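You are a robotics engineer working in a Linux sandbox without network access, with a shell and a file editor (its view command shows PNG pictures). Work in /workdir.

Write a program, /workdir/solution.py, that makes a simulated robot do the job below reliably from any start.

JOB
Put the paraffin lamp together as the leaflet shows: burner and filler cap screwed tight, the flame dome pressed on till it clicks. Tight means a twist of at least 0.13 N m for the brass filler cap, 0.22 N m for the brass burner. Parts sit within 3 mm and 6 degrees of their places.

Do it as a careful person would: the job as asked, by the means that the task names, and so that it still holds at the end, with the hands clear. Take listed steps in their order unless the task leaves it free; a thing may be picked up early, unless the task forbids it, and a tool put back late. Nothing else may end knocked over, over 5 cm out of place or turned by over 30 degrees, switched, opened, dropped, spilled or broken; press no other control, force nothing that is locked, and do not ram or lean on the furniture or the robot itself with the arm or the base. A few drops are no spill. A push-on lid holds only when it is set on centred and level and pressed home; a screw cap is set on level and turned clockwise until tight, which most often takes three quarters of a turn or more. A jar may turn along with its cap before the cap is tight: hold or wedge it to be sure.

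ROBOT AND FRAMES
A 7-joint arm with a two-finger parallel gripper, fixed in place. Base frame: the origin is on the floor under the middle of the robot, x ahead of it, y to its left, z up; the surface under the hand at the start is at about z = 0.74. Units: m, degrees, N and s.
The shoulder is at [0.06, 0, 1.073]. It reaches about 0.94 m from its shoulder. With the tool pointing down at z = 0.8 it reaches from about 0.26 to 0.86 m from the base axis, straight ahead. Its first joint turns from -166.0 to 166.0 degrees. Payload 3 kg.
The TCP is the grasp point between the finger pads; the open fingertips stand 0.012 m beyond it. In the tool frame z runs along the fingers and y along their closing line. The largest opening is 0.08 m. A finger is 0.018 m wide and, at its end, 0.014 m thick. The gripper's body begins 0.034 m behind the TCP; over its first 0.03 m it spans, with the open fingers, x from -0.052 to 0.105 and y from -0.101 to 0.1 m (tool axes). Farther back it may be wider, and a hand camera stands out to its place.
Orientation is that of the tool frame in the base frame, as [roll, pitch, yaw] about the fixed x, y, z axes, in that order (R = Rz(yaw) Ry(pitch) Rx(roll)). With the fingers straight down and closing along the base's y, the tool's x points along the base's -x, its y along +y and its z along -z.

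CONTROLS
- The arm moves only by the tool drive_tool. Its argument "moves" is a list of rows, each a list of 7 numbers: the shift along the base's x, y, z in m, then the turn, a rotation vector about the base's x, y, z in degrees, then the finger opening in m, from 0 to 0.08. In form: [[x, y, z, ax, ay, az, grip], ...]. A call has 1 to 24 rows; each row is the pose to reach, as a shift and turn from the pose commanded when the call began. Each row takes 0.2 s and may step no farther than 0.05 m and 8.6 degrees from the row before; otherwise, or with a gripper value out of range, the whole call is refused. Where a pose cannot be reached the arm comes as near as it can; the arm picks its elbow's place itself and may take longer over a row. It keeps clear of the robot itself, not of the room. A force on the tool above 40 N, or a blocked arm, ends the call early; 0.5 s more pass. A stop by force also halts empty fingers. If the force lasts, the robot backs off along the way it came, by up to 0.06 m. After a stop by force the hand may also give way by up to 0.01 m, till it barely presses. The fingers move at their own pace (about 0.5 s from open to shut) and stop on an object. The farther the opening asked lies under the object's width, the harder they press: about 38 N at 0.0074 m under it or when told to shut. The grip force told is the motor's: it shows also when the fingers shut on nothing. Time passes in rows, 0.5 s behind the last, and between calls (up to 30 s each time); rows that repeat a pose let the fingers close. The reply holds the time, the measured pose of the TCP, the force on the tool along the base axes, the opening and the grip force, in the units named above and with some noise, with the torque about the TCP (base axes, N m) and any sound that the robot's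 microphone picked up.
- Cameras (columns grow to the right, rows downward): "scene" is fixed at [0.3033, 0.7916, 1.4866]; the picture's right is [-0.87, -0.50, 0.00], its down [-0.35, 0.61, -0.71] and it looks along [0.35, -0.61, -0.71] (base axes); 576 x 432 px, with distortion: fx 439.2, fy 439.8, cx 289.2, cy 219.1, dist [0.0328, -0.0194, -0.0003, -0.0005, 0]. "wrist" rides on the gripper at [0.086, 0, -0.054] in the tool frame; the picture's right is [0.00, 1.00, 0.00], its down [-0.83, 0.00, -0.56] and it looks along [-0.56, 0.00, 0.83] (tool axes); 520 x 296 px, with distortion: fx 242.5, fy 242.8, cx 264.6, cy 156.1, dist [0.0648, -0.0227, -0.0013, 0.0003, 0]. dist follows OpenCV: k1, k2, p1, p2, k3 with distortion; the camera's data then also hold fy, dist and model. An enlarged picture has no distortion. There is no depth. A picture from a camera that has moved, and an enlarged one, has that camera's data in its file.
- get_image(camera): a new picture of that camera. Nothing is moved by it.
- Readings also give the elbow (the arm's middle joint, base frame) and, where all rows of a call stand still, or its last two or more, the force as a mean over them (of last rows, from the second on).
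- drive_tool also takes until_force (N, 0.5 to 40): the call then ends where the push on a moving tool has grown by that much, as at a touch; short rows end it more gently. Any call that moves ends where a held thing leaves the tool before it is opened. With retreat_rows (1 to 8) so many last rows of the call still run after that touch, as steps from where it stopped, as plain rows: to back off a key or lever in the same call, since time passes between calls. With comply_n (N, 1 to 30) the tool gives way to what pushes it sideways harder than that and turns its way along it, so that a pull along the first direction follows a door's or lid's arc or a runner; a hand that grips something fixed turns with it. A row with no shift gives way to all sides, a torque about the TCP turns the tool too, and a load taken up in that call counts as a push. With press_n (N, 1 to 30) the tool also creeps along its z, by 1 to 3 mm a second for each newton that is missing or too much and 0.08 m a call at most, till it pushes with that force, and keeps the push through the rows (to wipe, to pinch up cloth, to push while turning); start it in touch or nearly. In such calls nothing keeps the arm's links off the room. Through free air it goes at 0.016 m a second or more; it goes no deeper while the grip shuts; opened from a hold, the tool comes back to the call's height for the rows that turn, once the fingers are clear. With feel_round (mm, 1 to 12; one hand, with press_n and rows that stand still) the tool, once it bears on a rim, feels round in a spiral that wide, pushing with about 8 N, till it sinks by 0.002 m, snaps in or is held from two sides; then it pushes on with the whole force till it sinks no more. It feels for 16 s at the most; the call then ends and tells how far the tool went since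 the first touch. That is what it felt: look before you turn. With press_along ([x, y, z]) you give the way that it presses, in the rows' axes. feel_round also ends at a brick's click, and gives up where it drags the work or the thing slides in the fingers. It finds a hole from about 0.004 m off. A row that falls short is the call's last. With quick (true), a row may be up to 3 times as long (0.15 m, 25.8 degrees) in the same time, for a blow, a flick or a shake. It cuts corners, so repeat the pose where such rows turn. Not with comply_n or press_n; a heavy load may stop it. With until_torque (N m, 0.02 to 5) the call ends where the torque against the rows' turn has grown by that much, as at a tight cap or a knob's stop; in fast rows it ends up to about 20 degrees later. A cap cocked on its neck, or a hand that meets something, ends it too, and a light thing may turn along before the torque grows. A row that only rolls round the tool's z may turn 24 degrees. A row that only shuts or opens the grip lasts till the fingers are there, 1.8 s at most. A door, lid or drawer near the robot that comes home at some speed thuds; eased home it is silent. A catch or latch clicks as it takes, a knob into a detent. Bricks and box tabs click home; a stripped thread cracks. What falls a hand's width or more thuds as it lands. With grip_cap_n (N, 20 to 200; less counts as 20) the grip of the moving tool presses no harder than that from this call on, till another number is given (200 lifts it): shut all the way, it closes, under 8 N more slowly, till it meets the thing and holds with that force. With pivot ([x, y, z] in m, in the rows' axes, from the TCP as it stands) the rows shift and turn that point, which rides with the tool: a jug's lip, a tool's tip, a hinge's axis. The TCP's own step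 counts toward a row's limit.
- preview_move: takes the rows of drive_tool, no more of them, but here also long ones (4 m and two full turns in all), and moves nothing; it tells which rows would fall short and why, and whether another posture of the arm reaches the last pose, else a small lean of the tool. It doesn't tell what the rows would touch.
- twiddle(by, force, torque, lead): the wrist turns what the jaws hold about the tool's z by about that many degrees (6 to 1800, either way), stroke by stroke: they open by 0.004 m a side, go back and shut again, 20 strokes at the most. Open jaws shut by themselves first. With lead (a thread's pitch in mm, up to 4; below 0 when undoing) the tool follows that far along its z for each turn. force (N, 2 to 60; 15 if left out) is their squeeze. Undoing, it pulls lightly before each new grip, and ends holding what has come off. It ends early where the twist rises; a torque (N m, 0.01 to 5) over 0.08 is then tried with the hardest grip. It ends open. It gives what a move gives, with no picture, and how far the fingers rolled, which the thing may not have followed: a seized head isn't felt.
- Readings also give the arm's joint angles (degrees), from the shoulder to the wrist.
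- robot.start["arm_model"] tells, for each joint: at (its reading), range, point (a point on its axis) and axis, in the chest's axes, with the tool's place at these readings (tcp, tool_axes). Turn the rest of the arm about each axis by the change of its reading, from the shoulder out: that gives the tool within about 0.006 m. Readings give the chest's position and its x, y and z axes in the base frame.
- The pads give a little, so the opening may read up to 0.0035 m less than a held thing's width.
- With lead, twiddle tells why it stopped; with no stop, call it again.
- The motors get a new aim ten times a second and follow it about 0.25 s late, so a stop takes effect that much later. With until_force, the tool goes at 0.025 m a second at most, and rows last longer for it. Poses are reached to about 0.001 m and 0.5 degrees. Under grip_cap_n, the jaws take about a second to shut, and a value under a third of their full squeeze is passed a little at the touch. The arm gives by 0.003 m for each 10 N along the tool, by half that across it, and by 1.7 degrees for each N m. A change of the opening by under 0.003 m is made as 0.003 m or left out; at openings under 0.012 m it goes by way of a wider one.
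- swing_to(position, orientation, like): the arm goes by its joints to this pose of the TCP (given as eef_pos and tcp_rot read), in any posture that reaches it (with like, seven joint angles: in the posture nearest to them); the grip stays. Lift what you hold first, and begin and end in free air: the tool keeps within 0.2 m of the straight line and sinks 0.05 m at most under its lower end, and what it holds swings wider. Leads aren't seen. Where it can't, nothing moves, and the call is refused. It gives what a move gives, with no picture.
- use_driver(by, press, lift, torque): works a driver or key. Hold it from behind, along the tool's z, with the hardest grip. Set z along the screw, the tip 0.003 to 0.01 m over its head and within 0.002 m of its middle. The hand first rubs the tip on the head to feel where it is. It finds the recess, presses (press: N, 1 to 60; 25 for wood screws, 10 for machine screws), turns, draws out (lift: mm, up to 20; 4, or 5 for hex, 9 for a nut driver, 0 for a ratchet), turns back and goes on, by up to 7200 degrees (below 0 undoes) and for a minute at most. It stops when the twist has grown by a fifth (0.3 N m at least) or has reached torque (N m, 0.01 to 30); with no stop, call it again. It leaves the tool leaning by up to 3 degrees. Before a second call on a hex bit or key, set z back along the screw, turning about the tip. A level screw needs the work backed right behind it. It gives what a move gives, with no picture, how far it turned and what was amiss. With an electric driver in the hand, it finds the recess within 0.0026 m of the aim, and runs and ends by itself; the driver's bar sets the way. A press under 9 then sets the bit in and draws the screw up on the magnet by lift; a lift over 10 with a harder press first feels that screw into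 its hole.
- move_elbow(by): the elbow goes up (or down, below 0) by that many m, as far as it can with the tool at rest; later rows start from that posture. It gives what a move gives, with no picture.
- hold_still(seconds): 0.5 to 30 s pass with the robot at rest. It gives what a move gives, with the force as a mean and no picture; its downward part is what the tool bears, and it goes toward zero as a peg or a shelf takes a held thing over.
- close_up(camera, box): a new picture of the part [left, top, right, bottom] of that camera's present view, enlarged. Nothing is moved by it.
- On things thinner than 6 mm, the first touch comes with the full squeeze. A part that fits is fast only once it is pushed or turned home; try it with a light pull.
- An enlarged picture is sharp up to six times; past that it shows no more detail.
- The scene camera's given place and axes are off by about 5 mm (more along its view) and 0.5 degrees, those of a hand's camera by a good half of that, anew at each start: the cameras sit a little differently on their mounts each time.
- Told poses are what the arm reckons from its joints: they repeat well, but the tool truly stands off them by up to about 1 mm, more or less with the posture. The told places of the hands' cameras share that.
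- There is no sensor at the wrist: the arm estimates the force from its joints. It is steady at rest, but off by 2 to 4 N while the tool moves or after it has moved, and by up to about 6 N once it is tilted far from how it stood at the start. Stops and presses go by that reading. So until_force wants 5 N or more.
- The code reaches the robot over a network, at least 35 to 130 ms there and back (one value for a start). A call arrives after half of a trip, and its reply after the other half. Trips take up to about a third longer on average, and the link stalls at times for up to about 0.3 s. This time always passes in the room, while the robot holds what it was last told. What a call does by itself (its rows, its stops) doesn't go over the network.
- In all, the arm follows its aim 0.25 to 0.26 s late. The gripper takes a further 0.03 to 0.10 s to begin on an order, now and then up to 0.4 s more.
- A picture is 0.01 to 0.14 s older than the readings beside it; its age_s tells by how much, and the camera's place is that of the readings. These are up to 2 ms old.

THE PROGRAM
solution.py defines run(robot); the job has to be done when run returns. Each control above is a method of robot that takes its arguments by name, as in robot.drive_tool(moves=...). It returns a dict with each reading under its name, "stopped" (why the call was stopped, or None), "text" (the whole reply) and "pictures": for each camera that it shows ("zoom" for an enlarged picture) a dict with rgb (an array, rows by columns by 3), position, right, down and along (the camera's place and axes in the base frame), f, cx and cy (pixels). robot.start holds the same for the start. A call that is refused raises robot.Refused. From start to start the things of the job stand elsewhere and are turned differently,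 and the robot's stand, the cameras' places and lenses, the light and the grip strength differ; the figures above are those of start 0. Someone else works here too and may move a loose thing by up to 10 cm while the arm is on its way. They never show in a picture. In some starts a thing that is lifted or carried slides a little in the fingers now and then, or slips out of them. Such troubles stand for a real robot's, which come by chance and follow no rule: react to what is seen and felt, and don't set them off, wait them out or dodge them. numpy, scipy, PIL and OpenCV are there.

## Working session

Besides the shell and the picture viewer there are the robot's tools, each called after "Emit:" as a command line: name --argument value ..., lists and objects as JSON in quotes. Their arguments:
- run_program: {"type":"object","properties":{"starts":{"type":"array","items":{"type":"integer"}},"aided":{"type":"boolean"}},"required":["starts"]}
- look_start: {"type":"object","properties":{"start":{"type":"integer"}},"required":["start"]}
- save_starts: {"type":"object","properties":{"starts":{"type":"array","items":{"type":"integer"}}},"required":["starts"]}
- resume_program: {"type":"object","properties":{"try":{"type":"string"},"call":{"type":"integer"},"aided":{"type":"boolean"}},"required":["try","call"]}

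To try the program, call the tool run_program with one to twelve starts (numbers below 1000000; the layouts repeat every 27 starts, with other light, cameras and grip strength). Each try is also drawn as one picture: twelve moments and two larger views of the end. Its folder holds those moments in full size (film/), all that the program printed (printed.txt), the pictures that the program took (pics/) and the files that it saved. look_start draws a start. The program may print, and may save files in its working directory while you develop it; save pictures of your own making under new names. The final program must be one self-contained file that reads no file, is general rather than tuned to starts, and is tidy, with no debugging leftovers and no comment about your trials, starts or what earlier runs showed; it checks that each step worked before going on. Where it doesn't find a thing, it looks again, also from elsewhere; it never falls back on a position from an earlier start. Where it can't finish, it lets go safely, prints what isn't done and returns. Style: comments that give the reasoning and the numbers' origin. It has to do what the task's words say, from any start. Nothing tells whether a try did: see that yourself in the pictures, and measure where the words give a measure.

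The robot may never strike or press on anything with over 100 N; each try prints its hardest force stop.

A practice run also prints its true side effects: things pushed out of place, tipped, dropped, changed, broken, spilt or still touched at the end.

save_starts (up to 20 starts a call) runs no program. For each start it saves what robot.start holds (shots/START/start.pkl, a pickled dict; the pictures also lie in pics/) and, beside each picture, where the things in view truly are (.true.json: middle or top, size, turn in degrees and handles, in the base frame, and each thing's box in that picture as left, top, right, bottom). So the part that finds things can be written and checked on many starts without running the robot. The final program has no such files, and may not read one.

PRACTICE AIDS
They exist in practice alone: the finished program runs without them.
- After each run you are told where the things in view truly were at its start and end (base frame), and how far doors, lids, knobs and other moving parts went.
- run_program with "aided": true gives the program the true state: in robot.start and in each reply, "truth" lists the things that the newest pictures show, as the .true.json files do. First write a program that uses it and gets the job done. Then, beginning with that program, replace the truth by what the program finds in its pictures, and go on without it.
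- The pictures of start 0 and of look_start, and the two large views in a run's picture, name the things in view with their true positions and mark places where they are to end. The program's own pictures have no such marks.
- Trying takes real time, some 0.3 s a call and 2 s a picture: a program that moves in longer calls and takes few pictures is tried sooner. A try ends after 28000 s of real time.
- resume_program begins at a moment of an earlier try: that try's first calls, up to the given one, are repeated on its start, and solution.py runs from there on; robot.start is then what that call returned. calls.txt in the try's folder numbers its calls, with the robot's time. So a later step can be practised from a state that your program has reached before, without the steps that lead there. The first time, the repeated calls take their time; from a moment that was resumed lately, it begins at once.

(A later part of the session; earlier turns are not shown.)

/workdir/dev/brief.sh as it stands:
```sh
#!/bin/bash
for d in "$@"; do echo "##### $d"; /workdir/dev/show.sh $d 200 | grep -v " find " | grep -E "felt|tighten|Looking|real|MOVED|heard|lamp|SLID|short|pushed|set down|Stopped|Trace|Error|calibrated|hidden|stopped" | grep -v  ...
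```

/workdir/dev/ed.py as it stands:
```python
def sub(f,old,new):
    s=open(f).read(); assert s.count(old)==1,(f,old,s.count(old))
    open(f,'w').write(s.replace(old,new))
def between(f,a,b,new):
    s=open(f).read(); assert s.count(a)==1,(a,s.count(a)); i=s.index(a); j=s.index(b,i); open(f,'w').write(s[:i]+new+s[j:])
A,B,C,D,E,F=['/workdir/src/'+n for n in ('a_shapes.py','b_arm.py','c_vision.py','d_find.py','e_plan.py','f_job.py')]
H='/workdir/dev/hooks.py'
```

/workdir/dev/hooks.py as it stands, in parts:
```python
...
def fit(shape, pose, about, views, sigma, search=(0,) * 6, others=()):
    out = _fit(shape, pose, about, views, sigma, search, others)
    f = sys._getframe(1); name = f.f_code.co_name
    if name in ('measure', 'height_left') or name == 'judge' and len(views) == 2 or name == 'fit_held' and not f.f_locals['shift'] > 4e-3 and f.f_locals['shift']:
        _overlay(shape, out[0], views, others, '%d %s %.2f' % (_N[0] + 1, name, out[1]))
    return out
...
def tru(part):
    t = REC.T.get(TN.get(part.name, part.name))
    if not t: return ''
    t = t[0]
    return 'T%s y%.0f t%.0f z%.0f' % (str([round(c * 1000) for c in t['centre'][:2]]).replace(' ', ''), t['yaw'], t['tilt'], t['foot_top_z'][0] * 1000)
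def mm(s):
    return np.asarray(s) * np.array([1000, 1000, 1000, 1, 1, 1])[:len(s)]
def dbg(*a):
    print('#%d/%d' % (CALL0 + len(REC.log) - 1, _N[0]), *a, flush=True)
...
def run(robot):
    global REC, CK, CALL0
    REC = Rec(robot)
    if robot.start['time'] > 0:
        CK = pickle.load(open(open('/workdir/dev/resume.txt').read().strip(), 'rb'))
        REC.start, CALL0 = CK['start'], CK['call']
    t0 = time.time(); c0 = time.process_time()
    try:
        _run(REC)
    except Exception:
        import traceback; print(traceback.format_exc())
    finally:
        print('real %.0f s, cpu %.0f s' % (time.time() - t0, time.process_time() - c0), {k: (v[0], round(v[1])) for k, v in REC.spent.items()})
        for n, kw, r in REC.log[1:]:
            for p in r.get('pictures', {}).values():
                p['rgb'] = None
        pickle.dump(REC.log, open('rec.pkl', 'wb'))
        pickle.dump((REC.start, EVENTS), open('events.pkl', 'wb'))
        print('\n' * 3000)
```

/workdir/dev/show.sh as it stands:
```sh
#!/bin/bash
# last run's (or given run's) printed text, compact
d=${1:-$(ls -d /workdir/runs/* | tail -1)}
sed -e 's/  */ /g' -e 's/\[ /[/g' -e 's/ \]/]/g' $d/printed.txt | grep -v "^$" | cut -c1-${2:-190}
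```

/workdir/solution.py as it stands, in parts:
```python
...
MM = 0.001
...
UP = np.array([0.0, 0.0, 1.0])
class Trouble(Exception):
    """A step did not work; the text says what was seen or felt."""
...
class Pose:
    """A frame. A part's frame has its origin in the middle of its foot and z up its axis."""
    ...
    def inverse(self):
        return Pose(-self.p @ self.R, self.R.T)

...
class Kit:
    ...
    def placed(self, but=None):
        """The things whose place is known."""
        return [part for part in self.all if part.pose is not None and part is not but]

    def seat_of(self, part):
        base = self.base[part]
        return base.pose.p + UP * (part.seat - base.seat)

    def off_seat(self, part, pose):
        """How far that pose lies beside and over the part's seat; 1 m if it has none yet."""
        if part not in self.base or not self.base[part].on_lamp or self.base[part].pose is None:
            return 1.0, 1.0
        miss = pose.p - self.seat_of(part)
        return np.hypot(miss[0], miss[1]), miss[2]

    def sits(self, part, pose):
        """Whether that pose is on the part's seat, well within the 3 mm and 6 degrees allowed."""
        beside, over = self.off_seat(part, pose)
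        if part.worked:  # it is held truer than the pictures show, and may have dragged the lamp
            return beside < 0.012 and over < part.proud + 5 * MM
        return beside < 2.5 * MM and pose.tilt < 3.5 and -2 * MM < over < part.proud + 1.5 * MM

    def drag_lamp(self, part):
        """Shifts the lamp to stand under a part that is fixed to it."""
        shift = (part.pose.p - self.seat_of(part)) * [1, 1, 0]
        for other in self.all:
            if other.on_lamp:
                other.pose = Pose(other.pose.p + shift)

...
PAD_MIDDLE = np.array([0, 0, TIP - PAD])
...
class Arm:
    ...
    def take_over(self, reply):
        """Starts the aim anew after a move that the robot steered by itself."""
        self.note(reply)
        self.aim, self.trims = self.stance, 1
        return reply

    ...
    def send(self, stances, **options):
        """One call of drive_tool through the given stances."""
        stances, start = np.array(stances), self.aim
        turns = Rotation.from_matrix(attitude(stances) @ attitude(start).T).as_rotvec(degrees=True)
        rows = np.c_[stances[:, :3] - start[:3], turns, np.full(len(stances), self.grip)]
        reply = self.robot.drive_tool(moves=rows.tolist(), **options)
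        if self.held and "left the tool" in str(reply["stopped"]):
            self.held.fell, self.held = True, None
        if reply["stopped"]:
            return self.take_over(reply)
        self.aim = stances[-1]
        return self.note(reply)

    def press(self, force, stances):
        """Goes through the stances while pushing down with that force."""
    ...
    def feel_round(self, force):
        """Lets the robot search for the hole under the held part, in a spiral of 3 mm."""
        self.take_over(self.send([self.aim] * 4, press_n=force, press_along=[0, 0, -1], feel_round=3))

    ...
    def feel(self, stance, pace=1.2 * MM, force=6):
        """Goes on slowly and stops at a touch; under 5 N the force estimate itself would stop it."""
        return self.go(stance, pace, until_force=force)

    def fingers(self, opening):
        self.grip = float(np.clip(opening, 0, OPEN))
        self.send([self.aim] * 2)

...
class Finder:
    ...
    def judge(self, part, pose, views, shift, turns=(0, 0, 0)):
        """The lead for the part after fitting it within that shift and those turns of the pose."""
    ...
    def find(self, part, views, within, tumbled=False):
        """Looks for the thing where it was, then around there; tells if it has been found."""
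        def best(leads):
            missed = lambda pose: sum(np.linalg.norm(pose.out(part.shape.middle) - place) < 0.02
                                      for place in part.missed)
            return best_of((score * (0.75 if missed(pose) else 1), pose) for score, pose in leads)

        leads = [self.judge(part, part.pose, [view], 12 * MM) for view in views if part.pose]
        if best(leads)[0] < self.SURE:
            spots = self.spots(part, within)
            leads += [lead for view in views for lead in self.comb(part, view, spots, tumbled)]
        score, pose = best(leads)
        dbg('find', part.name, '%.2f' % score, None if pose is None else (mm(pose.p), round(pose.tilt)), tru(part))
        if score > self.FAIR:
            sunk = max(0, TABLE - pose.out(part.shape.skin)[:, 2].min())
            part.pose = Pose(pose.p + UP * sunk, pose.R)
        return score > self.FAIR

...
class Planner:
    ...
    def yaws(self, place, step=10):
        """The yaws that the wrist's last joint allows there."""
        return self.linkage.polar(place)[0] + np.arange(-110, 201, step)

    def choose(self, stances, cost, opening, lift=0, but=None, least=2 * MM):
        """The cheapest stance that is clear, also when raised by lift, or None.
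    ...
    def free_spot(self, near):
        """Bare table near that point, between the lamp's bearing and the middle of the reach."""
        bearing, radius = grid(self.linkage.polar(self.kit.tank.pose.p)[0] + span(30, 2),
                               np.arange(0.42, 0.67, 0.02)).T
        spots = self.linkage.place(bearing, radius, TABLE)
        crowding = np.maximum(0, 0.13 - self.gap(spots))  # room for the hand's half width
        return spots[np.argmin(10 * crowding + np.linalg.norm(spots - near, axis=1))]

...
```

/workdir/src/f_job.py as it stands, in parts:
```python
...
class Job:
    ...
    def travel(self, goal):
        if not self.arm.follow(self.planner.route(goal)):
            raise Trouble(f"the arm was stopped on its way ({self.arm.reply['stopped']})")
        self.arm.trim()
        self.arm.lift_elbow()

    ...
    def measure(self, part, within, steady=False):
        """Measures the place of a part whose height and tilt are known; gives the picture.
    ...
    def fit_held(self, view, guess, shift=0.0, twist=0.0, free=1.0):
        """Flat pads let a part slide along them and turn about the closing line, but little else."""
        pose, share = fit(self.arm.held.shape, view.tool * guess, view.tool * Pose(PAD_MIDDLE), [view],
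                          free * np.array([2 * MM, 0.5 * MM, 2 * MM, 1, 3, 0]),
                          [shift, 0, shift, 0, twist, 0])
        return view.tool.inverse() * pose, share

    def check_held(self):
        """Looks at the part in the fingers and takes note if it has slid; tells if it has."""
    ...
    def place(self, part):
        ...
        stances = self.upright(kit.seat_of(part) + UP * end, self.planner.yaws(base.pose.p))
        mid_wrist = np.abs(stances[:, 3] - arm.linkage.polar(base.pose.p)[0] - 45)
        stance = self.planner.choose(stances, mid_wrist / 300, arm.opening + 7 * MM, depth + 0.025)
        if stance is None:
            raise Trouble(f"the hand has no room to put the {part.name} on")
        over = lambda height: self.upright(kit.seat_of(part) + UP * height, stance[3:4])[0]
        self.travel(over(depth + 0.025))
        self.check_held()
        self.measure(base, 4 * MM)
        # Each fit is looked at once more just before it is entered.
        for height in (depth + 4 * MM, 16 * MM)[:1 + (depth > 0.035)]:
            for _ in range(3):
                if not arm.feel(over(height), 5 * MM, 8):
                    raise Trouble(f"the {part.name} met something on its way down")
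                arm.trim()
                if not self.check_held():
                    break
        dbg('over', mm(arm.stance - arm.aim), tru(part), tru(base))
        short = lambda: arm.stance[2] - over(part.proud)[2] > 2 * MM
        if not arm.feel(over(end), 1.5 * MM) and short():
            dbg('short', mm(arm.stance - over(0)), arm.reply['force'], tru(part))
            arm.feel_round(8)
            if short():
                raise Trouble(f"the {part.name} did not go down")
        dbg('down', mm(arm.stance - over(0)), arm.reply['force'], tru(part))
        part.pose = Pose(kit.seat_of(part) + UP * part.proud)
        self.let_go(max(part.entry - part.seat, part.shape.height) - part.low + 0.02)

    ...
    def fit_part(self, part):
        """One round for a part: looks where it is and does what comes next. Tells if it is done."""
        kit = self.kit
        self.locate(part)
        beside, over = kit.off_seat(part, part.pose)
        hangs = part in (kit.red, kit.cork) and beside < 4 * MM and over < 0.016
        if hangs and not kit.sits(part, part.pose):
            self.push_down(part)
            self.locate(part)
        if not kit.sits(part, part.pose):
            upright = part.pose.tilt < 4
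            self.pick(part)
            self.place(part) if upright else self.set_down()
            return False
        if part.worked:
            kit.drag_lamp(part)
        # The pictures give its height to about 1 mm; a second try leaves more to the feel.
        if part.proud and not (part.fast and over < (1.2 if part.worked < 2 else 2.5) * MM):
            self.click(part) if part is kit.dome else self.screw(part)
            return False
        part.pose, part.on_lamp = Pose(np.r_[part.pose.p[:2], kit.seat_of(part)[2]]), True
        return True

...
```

```bash
cd /workdir; grep -H "left the tool" runs/*/printed.txt | grep "#" | cut -c1-190; grep -H "MOVED" runs/02[3-7]*/printed.txt | cut -c1-200; grep -H -B1 "SLID" runs/02[3-7]*/printed.txt | grep held | sed 's/  */ /g' | cut -c1-170
```

```text
runs/020_start0/printed.txt:      #278 drive_tool t=261.0 p=[0.6226, 0.1198, 0.8611] F=[0.8, -0.4, -3.4] o=0.0256 g=0.1 | stopped in row 3: the held thing left the tool; the commanded pose i
runs/023_start3/printed.txt:      #433 drive_tool t=521.8 p=[0.7119, 0.2664, 0.9238] F=[0.8, -0.7, 0.4] o=0.0499 g=0.0 | heard: thud / stopped in row 7: the held thing left the tool; the com
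runs/023_start3/printed.txt:      #624 drive_tool t=749.8 p=[0.7144, -0.2686, 0.8637] F=[-1.5, -1.6, 0.4] o=0.0513 g=0.0 | stopped in row 5: the held thing left the tool; the commanded pose 
runs/024_start1/printed.txt:      #126 drive_tool t=144.0 p=[0.5209, -0.1069, 0.7835] F=[0.5, 0.6, -1.6] o=0.0192 g=0.0 | stopped in row 5: the held thing left the tool; the commanded pose i
runs/024_start1/printed.txt:      #900 drive_tool t=1140.7 p=[0.5331, 0.2452, 0.8792] F=[1.6, 1.6, 0.4] o=0.0053 g=0.1 | stopped in row 6: the held thing left the tool; the commanded pose is
runs/024_start12/printed.txt:      #1084 drive_tool t=1427.8 p=[0.5382, 0.2309, 0.8816] F=[0.0, 0.1, 1.4] o=0.0181 g=0.0 | stopped in row 3: the held thing left the tool; the commanded pose 
runs/024_start7/printed.txt:      #518 drive_tool t=611.8 p=[0.7169, 0.0665, 0.8682] F=[0.3, -1.2, 0.6] o=0.0188 g=0.2 | stopped in row 5: the held thing left the tool; the commanded pose is
runs/024_start7/printed.txt:      #579 drive_tool t=657.2 p=[0.7213, 0.0617, 0.8894] F=[2.8, 0.4, 1.0] o=0.0196 g=0.0 | stopped in row 3: the held thing left the tool; the commanded pose is 
runs/024_start7/printed.txt:      #637 drive_tool t=728.0 p=[0.7105, 0.0361, 0.8881] F=[0.9, 0.9, 2.0] o=0.0188 g=0.1 | stopped in row 3: the held thing left the tool; the commanded pose is 
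runs/024_start7/printed.txt:      #743 drive_tool t=849.1 p=[0.7134, 0.0101, 0.8888] F=[1.3, 0.9, 3.0] o=0.0192 g=0.1 | stopped in row 3: the held thing left the tool; the commanded pose is 
runs/024_start7/printed.txt:      #800 drive_tool t=918.0 p=[0.7058, -0.0131, 0.869] F=[0.1, 0.7, 2.4] o=0.0194 g=0.0 | stopped in row 5: the held thing left the tool; the commanded pose is 
runs/024_start7/printed.txt:      #857 drive_tool t=970.0 p=[0.6977, -0.0271, 0.8781] F=[0.3, 1.1, 0.4] o=0.0196 g=0.1 | stopped in row 5: the held thing left the tool; the commanded pose is
runs/025_start1/printed.txt:      #127 drive_tool t=144.0 p=[0.5207, -0.1069, 0.7847] F=[0.7, 1.0, -1.8] o=0.0189 g=0.0 | stopped in row 5: the held thing left the tool; the commanded pose i
runs/025_start1/printed.txt:      #342 drive_tool t=399.0 p=[0.6222, 0.4571, 0.8042] F=[-0.4, 1.8, -0.5] o=0.022 g=0.1 | stopped in row 5: the held thing left the tool; the commanded pose is
runs/023_start2/printed.txt:      #432 MOVED chimney holder [0.54, 0.358, 0.748] t0 -> [0.51, 0.438, 0.748] t0, tcp [0.5416, 0.3571, 0.8074] t=567.0
runs/024_start1/printed.txt:      #900 MOVED paraffin lamp tank [0.683, 0.216, 0.787] t0 -> [0.606, 0.223, 0.818] t64, tcp [0.5331, 0.2452, 0.8792] t=1140.7
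runs/024_start1/printed.txt:      #900 MOVED small red washer [0.642, 0.183, 0.822] t0 -> [0.554, 0.193, 0.799] t64, tcp [0.5331, 0.2452, 0.8792] t=1140.7
runs/024_start1/printed.txt:      #900 MOVED brass filler cap [0.642, 0.183, 0.832] t0 -> [0.545, 0.194, 0.803] t64, tcp [0.5331, 0.2452, 0.8792] t=1140.7
runs/024_start1/printed.txt:      #901 MOVED paraffin lamp tank [0.606, 0.223, 0.818] t64 -> [0.578, 0.226, 0.809] t85, tcp [0.531, 0.2456, 0.8794] t=1142.8
runs/024_start1/printed.txt:      #901 MOVED small red washer [0.554, 0.193, 0.799] t64 -> [0.535, 0.197, 0.774] t85, tcp [0.531, 0.2456, 0.8794] t=1142.8
runs/024_start1/printed.txt:      #901 MOVED brass filler cap [0.545, 0.194, 0.803] t64 -> [0.525, 0.199, 0.775] t85, tcp [0.531, 0.2456, 0.8794] t=1142.8
runs/024_start12/printed.txt:      #1071 MOVED paraffin lamp tank [0.553, 0.247, 0.787] t0 -> [0.558, 0.236, 0.801] t15, tcp [0.5811, 0.2022, 0.8651] t=1418.0
runs/024_start12/printed.txt:      #1071 MOVED small red washer [0.582, 0.202, 0.822] t0 -> [0.582, 0.201, 0.849] t15, tcp [0.5811, 0.2022, 0.8651] t=1418.0
runs/024_start12/printed.txt:      #1076 MOVED paraffin lamp tank [0.559, 0.235, 0.802] t16 -> [0.578, 0.226, 0.812] t30, tcp [0.5801, 0.1977, 0.8861] t=1422.3
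runs/024_start12/printed.txt:      #1076 MOVED small red washer [0.583, 0.201, 0.85] t16 -> [0.58, 0.197, 0.868] t30, tcp [0.5801, 0.1977, 0.8861] t=1422.3
runs/024_start12/printed.txt:      #1080 MOVED paraffin lamp tank [0.578, 0.226, 0.812] t30 -> [0.581, 0.241, 0.803] t18, tcp [0.5776, 0.1991, 0.8716] t=1424.4
runs/024_start12/printed.txt:      #1080 MOVED small red washer [0.58, 0.197, 0.868] t30 -> [0.579, 0.201, 0.852] t18, tcp [0.5776, 0.1991, 0.8716] t=1424.4
runs/024_start12/printed.txt:      #1084 MOVED paraffin lamp tank [0.581, 0.241, 0.803] t18 -> [0.578, 0.232, 0.787] t0, tcp [0.5382, 0.2309, 0.8816] t=1427.8
runs/024_start12/printed.txt:      #1084 MOVED small red washer [0.579, 0.202, 0.853] t18 -> [0.577, 0.179, 0.822] t0, tcp [0.5382, 0.2309, 0.8816] t=1427.8
runs/024_start7/printed.txt:      #123 MOVED brass filler cap [0.537, -0.141, 0.748] t0 -> [0.512, -0.18, 0.748] t0, tcp [0.5376, -0.1407, 0.8075] t=132.4
runs/024_start7/printed.txt:      #124 MOVED brass filler cap [0.512, -0.18, 0.748] t0 -> [0.508, -0.187, 0.748] t0, tcp None t=None
runs/024_start7/printed.txt:      #576 MOVED paraffin lamp tank [0.724, 0.113, 0.787] t0 -> [0.719, 0.102, 0.801] t15, tcp [0.7178, 0.0618, 0.8674] t=655.7
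runs/024_start7/printed.txt:      #576 MOVED small red washer [0.717, 0.06, 0.822] t0 -> [0.715, 0.058, 0.847] t15, tcp [0.7178, 0.0618, 0.8674] t=655.7
runs/024_start7/printed.txt:      #579 MOVED paraffin lamp tank [0.72, 0.102, 0.801] t15 -> [0.713, 0.089, 0.789] t2, tcp [0.7213, 0.0617, 0.8894] t=657.2
runs/024_start7/printed.txt:      #579 MOVED small red washer [0.715, 0.058, 0.847] t15 -> [0.708, 0.037, 0.826] t2, tcp [0.7213, 0.0617, 0.8894] t=657.2
runs/024_start7/printed.txt:      #634 MOVED paraffin lamp tank [0.713, 0.088, 0.787] t0 -> [0.716, 0.074, 0.8] t13, tcp [0.7111, 0.0348, 0.8712] t=726.2
runs/024_start7/printed.txt:      #634 MOVED small red washer [0.709, 0.034, 0.822] t0 -> [0.711, 0.03, 0.846] t13, tcp [0.7111, 0.0348, 0.8712] t=726.2
runs/024_start7/printed.txt:      #637 MOVED paraffin lamp tank [0.716, 0.074, 0.8] t14 -> [0.719, 0.062, 0.787] t0, tcp [0.7105, 0.0361, 0.8881] t=728.0
runs/024_start7/printed.txt:      #637 MOVED small red washer [0.711, 0.031, 0.846] t14 -> [0.711, 0.009, 0.822] t0, tcp [0.7105, 0.0361, 0.8881] t=728.0
runs/024_start7/printed.txt:      #740 MOVED paraffin lamp tank [0.719, 0.062, 0.787] t0 -> [0.72, 0.05, 0.801] t15, tcp [0.7129, 0.011, 0.8679] t=847.6
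runs/024_start7/printed.txt:      #740 MOVED small red washer [0.712, 0.009, 0.822] t0 -> [0.712, 0.008, 0.848] t15, tcp [0.7129, 0.011, 0.8679] t=847.6
runs/024_start7/printed.txt:      #743 MOVED paraffin lamp tank [0.72, 0.05, 0.801] t15 -> [0.718, 0.037, 0.787] t0, tcp [0.7134, 0.0101, 0.8888] t=849.1
runs/024_start7/printed.txt:      #743 MOVED small red washer [0.712, 0.008, 0.848] t15 -> [0.705, -0.015, 0.822] t0, tcp [0.7134, 0.0101, 0.8888] t=849.1
runs/024_start7/printed.txt:      #800 MOVED paraffin lamp tank [0.718, 0.037, 0.787] t0 -> [0.709, 0.016, 0.793] t6, tcp [0.7058, -0.0131, 0.869] t=918.0
runs/024_start7/printed.txt:      #800 MOVED small red washer [0.704, -0.015, 0.822] t0 -> [0.694, -0.034, 0.829] t6, tcp [0.7058, -0.0131, 0.869] t=918.0
runs/024_start7/printed.txt:      #800 MOVED shade ring [0.782, -0.083, 0.747] t0 -> [0.79, -0.09, 0.747] t0, tcp [0.7058, -0.0131, 0.869] t=918.0
runs/024_start7/printed.txt:      #857 MOVED paraffin lamp tank [0.712, 0.018, 0.793] t6 -> [0.712, -0.007, 0.796] t9, tcp [0.6977, -0.0271, 0.8781] t=970.0
runs/024_start7/printed.txt:      #857 MOVED small red washer [0.698, -0.031, 0.831] t6 -> [0.697, -0.058, 0.831] t9, tcp [0.6977, -0.0271, 0.8781] t=970.0
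runs/024_start7/printed.txt:      #857 MOVED shade ring [0.79, -0.09, 0.747] t0 -> [0.796, -0.092, 0.747] t0, tcp [0.6977, -0.0271, 0.8781] t=970.0
runs/027_start7/printed.txt:      #186 MOVED small red washer [0.71, 0.07, 0.83] t13 -> [0.71, 0.07, 0.822] t0, tcp [0.711, 0.0714, 0.8366] t=231.7
runs/023_start2/printed.txt-#407/100 held shade ring [-0.1 -0.1 1.1] [ 0.8 0.1 -0. ] share 0.85 was 0.49 o 1.2 [ 680.7 -162.1] 770.4 T[680,-161] y-68 t1 z768
runs/023_start3/printed.txt-#397/101 held shade ring [0.1 0. 0.5] [ 0.3 0. -0. ] share 0.85 was 0.57 o 2.3 [570.7 171.7] 894.3 T[570,172] y-15 t0 z893
runs/024_start1/printed.txt-#183/40 held filler cap [-0.3 -0. 0.4] [-0. 0.3 -0. ] share 0.98 was 0.77 o 24.2 [ 516. -101.2] 767.6 T[515,-101] y-41 t0 z769
runs/024_start1/printed.txt-#186/41 held filler cap [ 0.3 0. -0.3] [ 0. -0.8 0. ] share 0.98 was 0.82 o 24.2 [640.9 182.1] 857.9 T[640,181] y59 t0 z860
runs/024_start1/printed.txt-#882/90 held wick tube [ 1.6 0.5 -1.3] [-0.5 4.1 0. ] share 0.63 was 0.36 o 7.7 [555.4 87.5] 767.8 T[555,87] y81 t0 z743
runs/024_start1/printed.txt-#889/93 held wick tube [-3.8 0.2 -1.9] [-0.3 -1.1 0. ] share 0.62 was 0.42 o 7.7 [683.8 216.4] 837.0 T[684,215] y160 t1 z811
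runs/024_start1/printed.txt-#892/94 held wick tube [ 3.1 0.1 -5.8] [-0.3 -4.7 0.1] share 0.61 was 0.44 o 7.7 [684. 216.6] 836.4 T[683,214] y160 t3 z808
runs/024_start12/printed.txt-#1075/95 held filler cap [ 1.3 -0. 2. ] [ 0.1 15.4 -0. ] share 0.88 was 0.47 o 24.3 [580.8 203.1] 850.6 T[582,203] y2 t16 z847
runs/024_start12/printed.txt-#1078/96 held filler cap [-0.9 0. 3.8] [-0. 25.2 0.1] share 0.81 was 0.40 o 24.0 [581.7 201.5] 870.2 T[582,202] y-37 t30 z862
runs/024_start12/printed.txt-#1082/98 held filler cap [ 4.3 -0.2 -1.1] [ 0.4 -0.9 -0.3] share 0.84 was 0.37 o 24.0 [581.3 208.9] 852.9 T[580,205] y-37 t18 z849
runs/024_start7/printed.txt-#578/71 held filler cap [ 3.2 -0. 4.9] [ 0.5 14.3 -0. ] share 0.56 was 0.37 o 24.4 [717. 62.2] 852.2 T[717,60] y11 t15 z844
runs/024_start7/printed.txt-#636/89 held filler cap [-0.4 -0.4 8.6] [ 0.6 -6.2 -0. ] share 0.53 was 0.36 o 24.4 [711.9 35.2] 855.5 T[711,34] y19 t14 z844
runs/024_start7/printed.txt-#742/121 held filler cap [-4.7 0.2 8.7] [-0.1 -0.5 0. ] share 0.70 was 0.52 o 25.0 [711.6 10.9] 852.2 T[712,11] y16 t15 z846
runs/025_start1/printed.txt-#95/9 held red washer [0.3 0.1 0.1] [-0.2 0.3 -0. ] share 0.88 was 0.50 o 26.4 [639.7 183.6] 858.7 T[639,183] y-149 t0 z859
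runs/025_start1/printed.txt-#188/41 held filler cap [0.3 0.1 9.7] [-0.1 -0.6 -0. ] share 0.89 was 0.38 o 23.2 [641.1 181.7] 858.2 T[640,181] y58 t0 z849
runs/025_start1/printed.txt-#405/110 held burner [ 0.1 -0.2 3.6] [ 0.4 0.1 -0. ] share 0.97 was 0.42 o 26.7 [681. 215.] 893.3 T[681,214] y84 t0 z890
runs/025_start1/printed.txt-#493/131 held shade ring [0.5 0. 0.5] [-0.3 0. 0. ] share 0.82 was 0.39 o 2.2 [760.5 -21.9] 769.1 T[759,-22] y-174 t1 z768
runs/025_start1/printed.txt-#623/181 held glass chimney [0.5 0.4 4.6] [-0.1 0.1 0. ] share 0.74 was 0.41 o 37.5 [680.9 216. ] 898.0 T[681,215] y-147 t0 z894
runs/025_start1/printed.txt-#661/196 held shade [-2. -0.3 1.5] [0.1 0.2 0.2] share 0.94 was 0.18 o 56.7 [681.3 216.6] 1016.2 T[682,217] y-13 t0 z1014
runs/027_start12/printed.txt-#405/113 held shade ring [ 0.2 -0.1 0.8] [ 0.6 0.1 -0. ] share 0.87 was 0.52 o 1.1 [767.3 12.4] 767.6 T[767,13] y-75 t1 z767
runs/027_start5/printed.txt-#389/97 held shade ring [-0.2 -0. 0.6] [-0.4 -0. 0. ] share 0.86 was 0.69 o 1.3 [ 473.5 -648.9] 769.1 T[474,-648] y-156 t1 z768
runs/027_start6/printed.txt-#300/76 held burner [-0.1 0.1 0.4] [-0.1 0. 0. ] share 0.96 was 0.49 o 27.5 [705.3 58. ] 892.6 T[705,57] y-40 t0 z893
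runs/027_start6/printed.txt-#385/97 held shade ring [-0.3 0.1 1.1] [-0.8 0.1 -0. ] share 0.83 was 0.45 o 1.0 [ 825.5 -178.1] 769.6 T[825,-179] y-90 t1 z767
runs/027_start6/printed.txt-#388/98 held shade ring [0. 0.3 5.5] [-1.8 0.2 -0. ] share 0.82 was 0.34 o 1.0 [706.3 58.4] 893.6 T[705,58] y-91 t2 z884
runs/027_start7/printed.txt-#468/124 held shade ring [ 0. -0.1 0.9] [ 0.6 -0. -0. ] share 0.83 was 0.41 o 1.2 [779.8 -79.4] 769.4 T[779,-80] y-70 t1 z767
```

```bash
cd /workdir; cat > /tmp/e3.py <<'E'
import sys; sys.path.insert(0,'/workdir/dev')
from ed import *
between(A,'''        """Whether that pose is on the part's seat''','''    def drag_lamp''','''        """Whether that pose is on the part's seat.

        The fits have under 1 mm of play, so a part that is down and level but stands to one side
        only shows that the lamp has been dragged.
        """
        beside, over = self.off_seat(part, pose)
        if part.worked:  # it is held truer than the pictures show, and would lift the lamp
            return beside < 0.012 and over < part.proud + 5 * MM
        return beside < 6 * MM and pose.tilt < 3.5 and -2 * MM < over < part.proud + 1.5 * MM

''')
sub(A,'''        """Shifts the lamp to stand under a part that is fixed to it."""''','''        """Shifts the lamp to stand under a part that sits on it."""''')
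sub(F,'''        if part.worked:
            kit.drag_lamp(part)
''','''        kit.drag_lamp(part)
''')
sub(F,'''        self.measure(base, 4 * MM)
''','''        self.measure(base, 6 * MM)
''')
sub(F,'''        if not arm.feel(over(end), 1.5 * MM) and short():
            dbg('short', mm(arm.stance - over(0)), arm.reply['force'], tru(part))
            arm.feel_round(8)
''','''        if not arm.feel(over(end), 1.5 * MM) and short():
            dbg('short', mm(arm.stance - over(0)), arm.reply['force'], tru(part))
            self.check_held()  # it may be down already, having slid in the fingers
        if short():
            arm.feel_round(8)
''')
between(F,'''        pose, share = fit(self.arm.held.shape''','''        return view.tool.inverse() * pose, share''','''        part = self.arm.held
        pose, share = fit(part.shape, view.tool * guess, view.tool * Pose(PAD_MIDDLE), [view],
                          free * np.array([2 * MM, 0.5 * MM, 2 * MM, 1, 3, 0]),
                          [shift, 0, shift, 0, twist, 0], self.kit.placed(but=part))
''')
E
python /tmp/e3.py; sed -n '/def place/,/def hover/p' src/f_job.py
cat > dev/chaos.py <<'E'
# dev only: drops parts on purpose, to try the recovery
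DROPS = eval(open('/workdir/dev/drops.txt').read())
_place = Job.place
def _drop(self, part):
    if not DROPS.get(part.name):
        return _place(self, part)
    height, lean = DROPS[part.name].pop(0)
    arm = self.arm
    spot = self.planner.free_spot(part.middle)
    st = np.array([np.r_[spot + UP * (height + h + arm.in_hand.p[2]), yaw, 0, lean] for yaw in self.planner.yaws(spot, 30) for h in (0, 0.02, 0.04)])
    goal = self.planner.choose(st, st[:, 2] * 100, 0.08)
    self.travel(goal)
    part.fell, arm.held = True, None
    g = arm.grip
    arm.fingers(min(0.08, arm.opening + 0.02)); self.robot.hold_still(seconds=2); arm.fingers(g)
    dbg('DROPPED', part.name, mm(goal), tru(part))
    raise Trouble('dropped on purpose')
Job.place = _drop
E
cat > dev/drops.txt <<'E'
{'red washer': [(0.10, 50)], 'filler cap': [(0.06, 70)], 'wick tube': [(0.05, 40)], 'cork washer': [(0.08, 60)], 'burner': [(0.06, 60)],
 'shade ring': [(0.08, 0)], 'chimney holder': [(0.08, 70)], 'flame dome': [(0.06, 70)], 'glass chimney': [(0.0, 30)], 'shade': [(0.06, 60)]}
E
cat src/*.py dev/hooks.py dev/chaos.py > solution.py
```

```text
    def place(self, part):
        """Lowers the held part onto its seat and lets go."""
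        arm, kit = self.arm, self.kit
        base, depth = kit.base[part], part.entry - part.seat
        # The wick tube would meet the palm before the cork washer is down; it falls the last bit.
        end = 4 * MM if part is kit.cork else part.proud - MM
        stances = self.upright(kit.seat_of(part) + UP * end, self.planner.yaws(base.pose.p))
        mid_wrist = np.abs(stances[:, 3] - arm.linkage.polar(base.pose.p)[0] - 45)
        stance = self.planner.choose(stances, mid_wrist / 300, arm.opening + 7 * MM, depth + 0.025)
        if stance is None:
            raise Trouble(f"the hand has no room to put the {part.name} on")
        over = lambda height: self.upright(kit.seat_of(part) + UP * height, stance[3:4])[0]
        self.travel(over(depth + 0.025))
        self.check_held()
        self.measure(base, 6 * MM)
        # Each fit is looked at once more just before it is entered.
        for height in (depth + 4 * MM, 16 * MM)[:1 + (depth > 0.035)]:
            for _ in range(3):
                if not arm.feel(over(height), 5 * MM, 8):
                    raise Trouble(f"the {part.name} met something on its way down")
                arm.trim()
                if not self.check_held():
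                    break
        dbg('over', mm(arm.stance - arm.aim), tru(part), tru(base))
        short = lambda: arm.stance[2] - over(part.proud)[2] > 2 * MM
        if not arm.feel(over(end), 1.5 * MM) and short():
            dbg('short', mm(arm.stance - over(0)), arm.reply['force'], tru(part))
            self.check_held()  # it may be down already, having slid in the fingers
        if short():
            arm.feel_round(8)
            if short():
                raise Trouble(f"the {part.name} did not go down")
        dbg('down', mm(arm.stance - over(0)), arm.reply['force'], tru(part))
        part.pose = Pose(kit.seat_of(part) + UP * part.proud)
        self.let_go(max(part.entry - part.seat, part.shape.height) - part.low + 0.02)

    def hover(self, part, opening):
```

```bash
cd /workdir; cat > /tmp/e4.py <<'E'
import sys; sys.path.insert(0,'/workdir/dev')
from ed import *
sub(F,'''over(part.proud)[2] > 2 * MM''','''over(max(end, part.proud))[2] > 2 * MM''')
between(B,'''        if self.held and "left the tool"''','''        self.aim = stances[-1]''','''        if self.held and "left the tool" in str(reply["stopped"]):
            self.take_over(reply)
            part, self.held = self.held, None
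            part.fell = True
            raise Trouble(f"the {part.name} slipped out of the fingers")
        if reply["stopped"]:
            return self.take_over(reply)
''')
sub(D,'''        leads = [self.judge(part, part.pose, [view], 12 * MM) for view in views if part.pose]
''','''        places = [part.pose] if part.pose else []
        if part.fell and part in self.kit.order:  # it may have fallen onto its seat
            places.append(Pose(self.kit.seat_of(part) + UP * part.proud))
        leads = [self.judge(part, pose, [view], 12 * MM) for pose in places for view in views]
''')
E
python /tmp/e4.py; cat src/*.py dev/hooks.py dev/chaos.py > solution.py
```

```text
(no output)
```

Emit:
run_program --starts '[8,9,11]' --aided true

```text
start 8: the program ran to its end; ended at 1192 s after 977 calls; force stops 0; side effects: none; picture: runs/029_start8/film.png
truly, at the start (base frame, m): paraffin lamp tank middle [0.646, 0.225, 0.787], turned 91.0 degrees; small red washer middle [0.633, -0.131, 0.742], turned -39.0 degrees; wick tube middle [0.572, 0.114, 0.777], turned -38.0 degrees; cork washer middle [0.608, 0.016, 0.756], turned -62.0 degrees; shade ring middle [0.815, 0.045, 0.747], turned -70.0 degrees; chimney holder middle [0.481, 0.235, 0.748], turned 33.0 degrees; glass chimney middle [0.683, 0.46, 0.81], turned 158.0 degrees; lamp shade middle [0.876, -0.186, 0.789], turned -11.0 degrees; brass filler cap middle [0.393, -0.079, 0.748], turned 29.0 degrees; brass burner middle [0.671, 0.113, 0.757], turned -99.0 degrees; steel flame dome middle [0.439, 0.514, 0.751], turned 21.0 degrees; wick block middle [0.58, 0.35, 0.763], turned -90.0 degrees
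truly, at the end (base frame, m): paraffin lamp tank middle [0.645, 0.225, 0.787], turned 91.0 degrees; small red washer middle [0.644, 0.279, 0.822], turned 37.0 degrees; wick tube middle [0.508, -0.046, 0.751], turned -54.0 degrees; cork washer middle [0.608, 0.016, 0.756], turned -62.0 degrees; shade ring middle [0.815, 0.045, 0.747], turned -70.0 degrees; chimney holder middle [0.481, 0.235, 0.748], turned 33.0 degrees; glass chimney middle [0.683, 0.46, 0.81], turned 158.0 degrees; lamp shade middle [0.876, -0.186, 0.789], turned -11.0 degrees; brass filler cap middle [0.644, 0.278, 0.832], turned -155.0 degrees; brass burner middle [0.671, 0.113, 0.757], turned -99.0 degrees; steel flame dome middle [0.439, 0.514, 0.751], turned 21.0 degrees

start 9: the program ran to its end; ended at 799 s after 704 calls; force stops 0; side effects: none; picture: runs/029_start9/film.png
truly, at the start (base frame, m): paraffin lamp tank middle [0.695, 0.146, 0.787], turned -87.0 degrees; small red washer middle [0.526, -0.085, 0.742], turned -57.0 degrees; wick tube middle [0.421, 0.186, 0.777], turned 18.0 degrees; cork washer middle [0.491, 0.032, 0.756], turned -92.0 degrees; shade ring middle [0.751, -0.036, 0.747], turned -79.0 degrees; chimney holder middle [0.741, 0.421, 0.748], turned 68.0 degrees; glass chimney middle [0.57, 0.421, 0.81], turned -13.0 degrees; lamp shade middle [0.839, -0.275, 0.789], turned -59.0 degrees; brass filler cap middle [0.599, -0.139, 0.748], turned 112.0 degrees; brass burner middle [0.655, 0.413, 0.757], turned -169.0 degrees; steel flame dome middle [0.793, 0.322, 0.751], turned -172.0 degrees; washer board middle [0.49, 0.007, 0.747], turned -92.0 degrees
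truly, at the end (base frame, m):

start 11: the program ran to its end; ended at 751 s after 651 calls; force stops 0; side effects: none; picture: runs/029_start11/film.png
truly, at the start (base frame, m): paraffin lamp tank middle [0.753, 0.131, 0.787], turned -86.0 degrees; small red washer middle [0.703, -0.002, 0.742], turned 18.0 degrees; wick tube middle [0.699, 0.491, 0.777], turned -140.0 degrees; cork washer middle [0.52, -0.038, 0.756], turned -92.0 degrees; shade ring middle [0.885, -0.095, 0.747], turned 168.0 degrees; chimney holder middle [0.769, 0.428, 0.748], turned -159.0 degrees; glass chimney middle [0.758, 0.339, 0.81], turned -92.0 degrees; lamp shade middle [0.62, -0.295, 0.789], turned 95.0 degrees; brass filler cap middle [0.529, -0.178, 0.748], turned 102.0 degrees; brass burner middle [0.623, 0.034, 0.757], turned -58.0 degrees; steel flame dome middle [0.674, 0.388, 0.751], turned 176.0 degrees; washer board middle [0.519, -0.063, 0.747], turned -92.0 degrees
truly, at the end (base frame, m): paraffin lamp tank middle [0.753, 0.131, 0.787], turned -86.0 degrees; small red washer middle [0.756, 0.079, 0.822], turned 127.0 degrees; wick tube middle [0.699, 0.491, 0.777], turned -140.0 degrees; cork washer middle [0.52, -0.038, 0.756], turned -92.0 degrees; shade ring middle [0.885, -0.095, 0.747], turned 168.0 degrees; chimney holder middle [0.769, 0.428, 0.748], turned -159.0 degrees; glass chimney middle [0.758, 0.339, 0.81], turned -92.0 degrees; lamp shade middle [0.62, -0.295, 0.789], turned 95.0 degrees; brass filler cap middle [0.684, -0.12, 0.748], turned 60.0 degrees; brass burner middle [0.623, 0.034, 0.757], turned -58.0 degrees; steel flame dome middle [0.674, 0.388, 0.751], turned 176.0 degrees; wick block middle [0.63, 0.25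, 0.763], turned -90.0 degrees
```

```bash
cd /workdir; dev/show.sh runs/029_start8 170 | sed 's/; the commanded pose is now the measured one//' | grep -vE "stroke|measure|held|in hand| find (tank|leaflet|shade|glass|chimney|cork|washer|burner|flame|wick block)" | sed -n '/== red/,$p' | head -150
```

```text
== red washer call 73 t=72.5
#81/4 study red washer 0.97 [632.6 -130.8 739.3] moved [1.1 -0.3 -0.7] tilt 0.2 T[633,-131] y-39 t0 z740
#81/4 grasp red washer [632.6 -130.8 751.7 -42.9 -0. 0.]
#89/5 touch True [0.3 0.1 1.2 0.1 -0.3 0.2]
#93/6 gripped 26.3 0.2 [-0.1 -0.4 1.2 0.1 0.4 -0.1]
#102/8 DROPPED red washer [514.5 -71.8 854. -29. 0. 50.] T[401,-45] y-126 t0 z740
Looking again: dropped on purpose.
#138/8 filler [645. 276.9 819.1] [249.5 10.4]
#139/8 find wick tube 0.75 (array([572.2, 113.9, 738.7]), 0) T[572,114] y-38 t0 z740
#139/8 find filler cap 0.71 (array([391.8, -79.1, 739.5]), 0) T[393,-79] y29 t0 z740
#139/8 find red washer 0.87 (array([400.2, -45.1, 743.8]), 7) T[401,-45] y-126 t0 z740
#145/22 study red washer 0.97 [399.9 -45.3 738.7] moved [-0.3 -0.2 -5.1] tilt 0.1 T[401,-45] y-126 t0 z740
#145/22 grasp red washer [399.9 -45.3 751.1 -97.6 -0. 0.]
#152/23 touch True [0. -0.1 1.3 -0.1 -0. 0.]
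#156/24 gripped 26.0 0.8 [0. 0. 1.4 -0.1 -0. 0.]
#169/29 over [0.2 -0.5 0.2 -0.1 -0. -0.1] T[645,278] y37 t0 z838 
#170/29 down [0.1 0.1 -0.4 -0.1 -0.1 -0.1] [1.0, -0.3, 2.3] T[645,279] y37 t0 z820
#179/33 study red washer 0.94 [644. 278.3 819.] moved [-0.8 0.6 -0.] tilt 0.6 T[645,279] y37 t0 z820
== filler cap call 179 t=197.3
#185/37 study filler cap 0.87 [392.2 -78.8 739.1] moved [0.4 0.3 -0.9] tilt 1.3 T[393,-79] y29 t0 z740
#185/37 grasp filler cap [392.2 -78.8 754.1 56.7 0. 0.]
#194/39 gripped 24.5 19.3 [-0.1 -0.2 0. -0.1 0.1 -0.1]
#204/41 DROPPED filler cap [475. -65.5 815.4 31. 0. 70.] T[510,-47] y-126 t180 z740
Looking again: dropped on purpose.
#241/41 filler [645.3 276.8 819.1] [226.1 18.2]
#242/41 find wick tube 0.73 (array([570.6, 114. , 739.2]), 0) T[572,114] y-38 t0 z740
#242/41 find filler cap 0.83 (array([508.7, -47.3, 741.]), 2) T[510,-47] y-126 t180 z740
#249/55 study filler cap 0.74 [509.2 -47.4 754.5] moved [0.5 -0. 13.5] tilt 178.9 T[510,-47] y-126 t180 z740
#249/55 grasp filler cap [508.2 -48. 753. 24. 0. -19.]
#260/57 gripped 24.5 19.1 [0.5 0. 2.2 0.1 -0. 0.2]
#265/58 set down filler cap [480.6 -62.5 761.8 30.9 0. 45.]
#277/72 study filler cap 0.72 [460.6 -70.1 754.5] moved [-20.8 -7.6 -2.] tilt 178.9 T[461,-70] y-137 t180 z740
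#277/72 grasp filler cap [460.4 -71.2 753. 90.1 0. -19.]
#288/74 gripped 24.1 19.5 [-0.4 -0.3 2.3 0.1 -0. -0.1]
#293/75 set down filler cap [474.6 -59.5 762.3 90.9 0. 45.]
#306/89 study filler cap 0.77 [475.1 -49.1 751.3] moved [1. 9.7 -5.5] tilt 89.9 T[476,-57] y-176 t90 z735
#306/89 grasp filler cap [476.2 -64.4 754.2 93.9 0. -19.]
#316/91 gripped 24.2 18.3 [-0.2 -0.2 0.7 0. -0.1 -0.1]
#321/92 set down filler cap [474.4 -66.4 760.1 90.9 0. 40.]
#335/106 study filler cap 0.83 [476.7 -54.9 739.4] moved [1.5 7.3 -7.7] tilt 1.5 T[477,-55] y114 t0 z740
#335/106 grasp filler cap [476.7 -54.9 754.4 -37.5 -0. 0.]
#344/108 gripped 24.5 19.3 [-0.3 0.1 0.6 0.1 -0.2 -0.1]
#348/110 SLID
#355/113 over [-0.2 -0.2 0.2 -0. 0.1 -0.1] T[644,278] y-144 t1 z839 
#356/113 down [-0.3 -0.3 3.8 -0. 0.1 -0.1] [-0.2, 1.2, -0.9] T[644,278] y-144 t0 z828
#365/117 study filler cap 0.88 [643.4 278. 827.6] moved [-1.3 0.2 0.] tilt 0.1 T[644,278] y-144 t0 z828
#365/117 sweep 225.4842434371293 -84.5157565628707
== down filler cap call 392 t=476.2
#396/118 pressed [-3.2, 0.1, 4.1] -0.05 21.6
 #397 drive_tool t=481.9 p=[0.6444, 0.2774, 0.839] F=[-1.0, 0.5, 0.3] o=0.024 g=21.4 | stopped in row 3: the torque grew by the amount asked; the commanded pose is now th
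#397/118 felt stopped in row 3: the torque grew by the amount asked -6.084243437129281 [-1.0, 0.5, 0.3] -0.29 T[644,278] y-155
#398/118 slipped [0. 0.6 0.5 -32.7 -0. -0.1] [2.3, -0.5, 0.0] 0.12
#398/118 tightened True T[644,278] y-155 t0 z824 T[645,225] y91 t0 z740
#399/118 opened T[644,278] y-155 t0 z824 T[645,225] y91 t0 z740
#408/122 study filler cap 0.88 [643.4 277.7 823.3] moved [-0.3 -0.3 0.2] tilt 0.2 T[644,278] y-155 t0 z824
== wick tube call 408 t=497.4
#415/126 study wick tube 0.83 [571.9 114.1 738.6] moved [1.3 0.1 -1.4] tilt 0.1 T[572,114] y-38 t0 z740
#415/126 grasp wick tube [571.9 114.1 796.6 22.6 0. 0.]
#424/128 gripped 11.9 19.5 [0.5 0.4 0.3 -0.2 0.2 0.]
#433/130 DROPPED wick tube [474.9 -66. 847.9 31. 0. 40.] T[508,-46] y-54 t82 z731
Looking again: dropped on purpose.
#471/130 filler [644.7 276.9 819.1] [235.4 42.1]
#472/130 find wick tube 0.50 (array([619.7, 28.3, 740.4]), 30) T[508,-46] y-54 t82 z731
#477/144 study wick tube 0.50 [601.6 3.6 769.9] moved [-18.1 -24.7 27.7] tilt 143.8 T[508,-46] y-54 t82 z731
Looking again: the hand has no room to grip the wick tube.
#512/144 filler [644.6 276.8 819.1] [239.2 43.3]
#513/144 find wick tube 0.52 (array([617.3, 13.2, 741.9]), 29) T[508,-46] y-54 t82 z731
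#519/158 study wick tube 0.47 [619. 33.9 732.1] moved [1.7 20.7 -10.1] tilt 39.2 T[508,-46] y-54 t82 z731
Looking again: the wick tube is not where it was.
#555/158 filler [644.5 276.7 819.1] [240.1 38.8]
#556/158 find wick tube 0.44 (array([620.2, 17.8, 740.9]), 30) T[508,-46] y-54 t82 z731
#601/158 find wick tube 0.74 (array([640.2, 227. , 792.6]), 0) T[508,-46] y-54 t82 z731
#607/172 study wick tube 0.34 [672.2 250.1 789.7] moved [32. 23.1 -3.] tilt 49.7 T[508,-46] y-54 t82 z731
Looking again: the wick tube is not where it was.
#643/172 filler [644.3 277.2 819.1] [232.5 40.7]
#644/172 find wick tube 0.80 (array([817.3, 310.4, 783.7]), 125) T[508,-46] y-54 t82 z731
#653/186 study wick tube 0.59 [851.6 327.6 735.4] moved [34.3 17.2 -51.2] tilt 38.4 T[508,-46] y-54 t82 z731
Looking again: the hand has no room to grip the wick tube.
#690/186 filler [644.6 277.2 819.1] [233.8 37.5]
#691/186 find wick tube 0.72 (array([851.9, 327.2, 736.6]), 38) T[508,-46] y-54 t82 z731
#698/200 study wick tube 0.48 [826.8 327.6 807.8] moved [-25.1 0.4 65.1] tilt 157.9 T[508,-46] y-54 t82 z731
Looking again: the wick tube is not where it was.
#735/200 filler [645.5 278.3 819.1] [235.7 34.2]
#736/200 find wick tube 0.57 (array([842.9, 320.5, 748.8]), 39) T[508,-46] y-54 t82 z731
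#742/214 study wick tube 0.66 [843. 312.5 747.3] moved [0.1 -8. -1.5] tilt 34.1 T[508,-46] y-54 t82 z731
#742/214 grasp wick tube [810.1 314.2 798.4 -2.9 -0. -8.]
#750/216 gripped 5.8 0.1 [0.4 0. 0. 0. -0. -0.]
Looking again: the wick tube is no longer seen in the fingers.
#792/218 filler [644.6 277.1 819.1] [238.8 43.]
#793/218 find wick tube 0.83 (array([821.3, 310.1, 782.5]), 125) T[508,-46] y-54 t82 z731
#799/232 study wick tube 0.56 [844.3 325.8 750.4] moved [23. 15.7 -36.3] tilt 41.8 T[508,-46] y-54 t82 z731
Looking again: the hand has no room to grip the wick tube.
#836/232 filler [644.6 277.1 819.1] [239.4 37.2]
#837/232 find wick tube 0.79 (array([821.2, 309.9, 782.2]), 125) T[508,-46] y-54 t82 z731
#843/246 study wick tube 0.63 [848.8 323.9 743.9] moved [27.6 14. -42.6] tilt 39.3 T[508,-46] y-54 t82 z731
Looking again: the hand has no room to grip the wick tube.
#879/246 filler [644.4 277.2 819.1] [237.9 41.1]
#880/246 find wick tube 0.75 (array([821.8, 310.9, 784.3]), 129) T[508,-46] y-54 t82 z731
#886/260 study wick tube 0.63 [799.9 299. 811.2] moved [-21.9 -11.9 20.7] tilt 137.0 T[508,-46] y-54 t82 z731
Looking again: the hand has no room to grip the wick tube.
#922/260 filler [644.5 277.2 819.1] [234.8 36.7]
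#923/260 find wick tube 0.85 (array([821.4, 309.9, 782.3]), 125) T[508,-46] y-54 t82 z731
#929/274 study wick tube 0.63 [850.4 326.5 749.3] moved [29. 16.6 -37.3] tilt 43.3 T[508,-46] y-54 t82 z731
Looking again: the hand has no room to grip the wick tube.
#966/274 filler [644.4 277. 819.1] [234.9 37.7]
#967/274 find wick tube 0.74 (array([822.6, 312.6, 785.5]), 131) T[508,-46] y-54 t82 z731
#973/288 study wick tube 0.65 [847.8 305. 748.1] moved [25.3 -7.6 -44.1] tilt 40.0 T[508,-46] y-54 t82 z731
Looking again: the hand has no room to grip the wick tube.
Stopped: it went wrong too often. Not done: wick tube, cork washer, burner, shade ring, chimney holder, flame dome, glass chimney, shade.
real 1925 s, cpu 1010 s {'drive_tool': (246, 487), 'close_up': (689, 274), 'move_elbow': (6, 10), 'drive_tool/until_force': (29, 59), 'hold_still': (3, 4), 'drive_tool/pr
```

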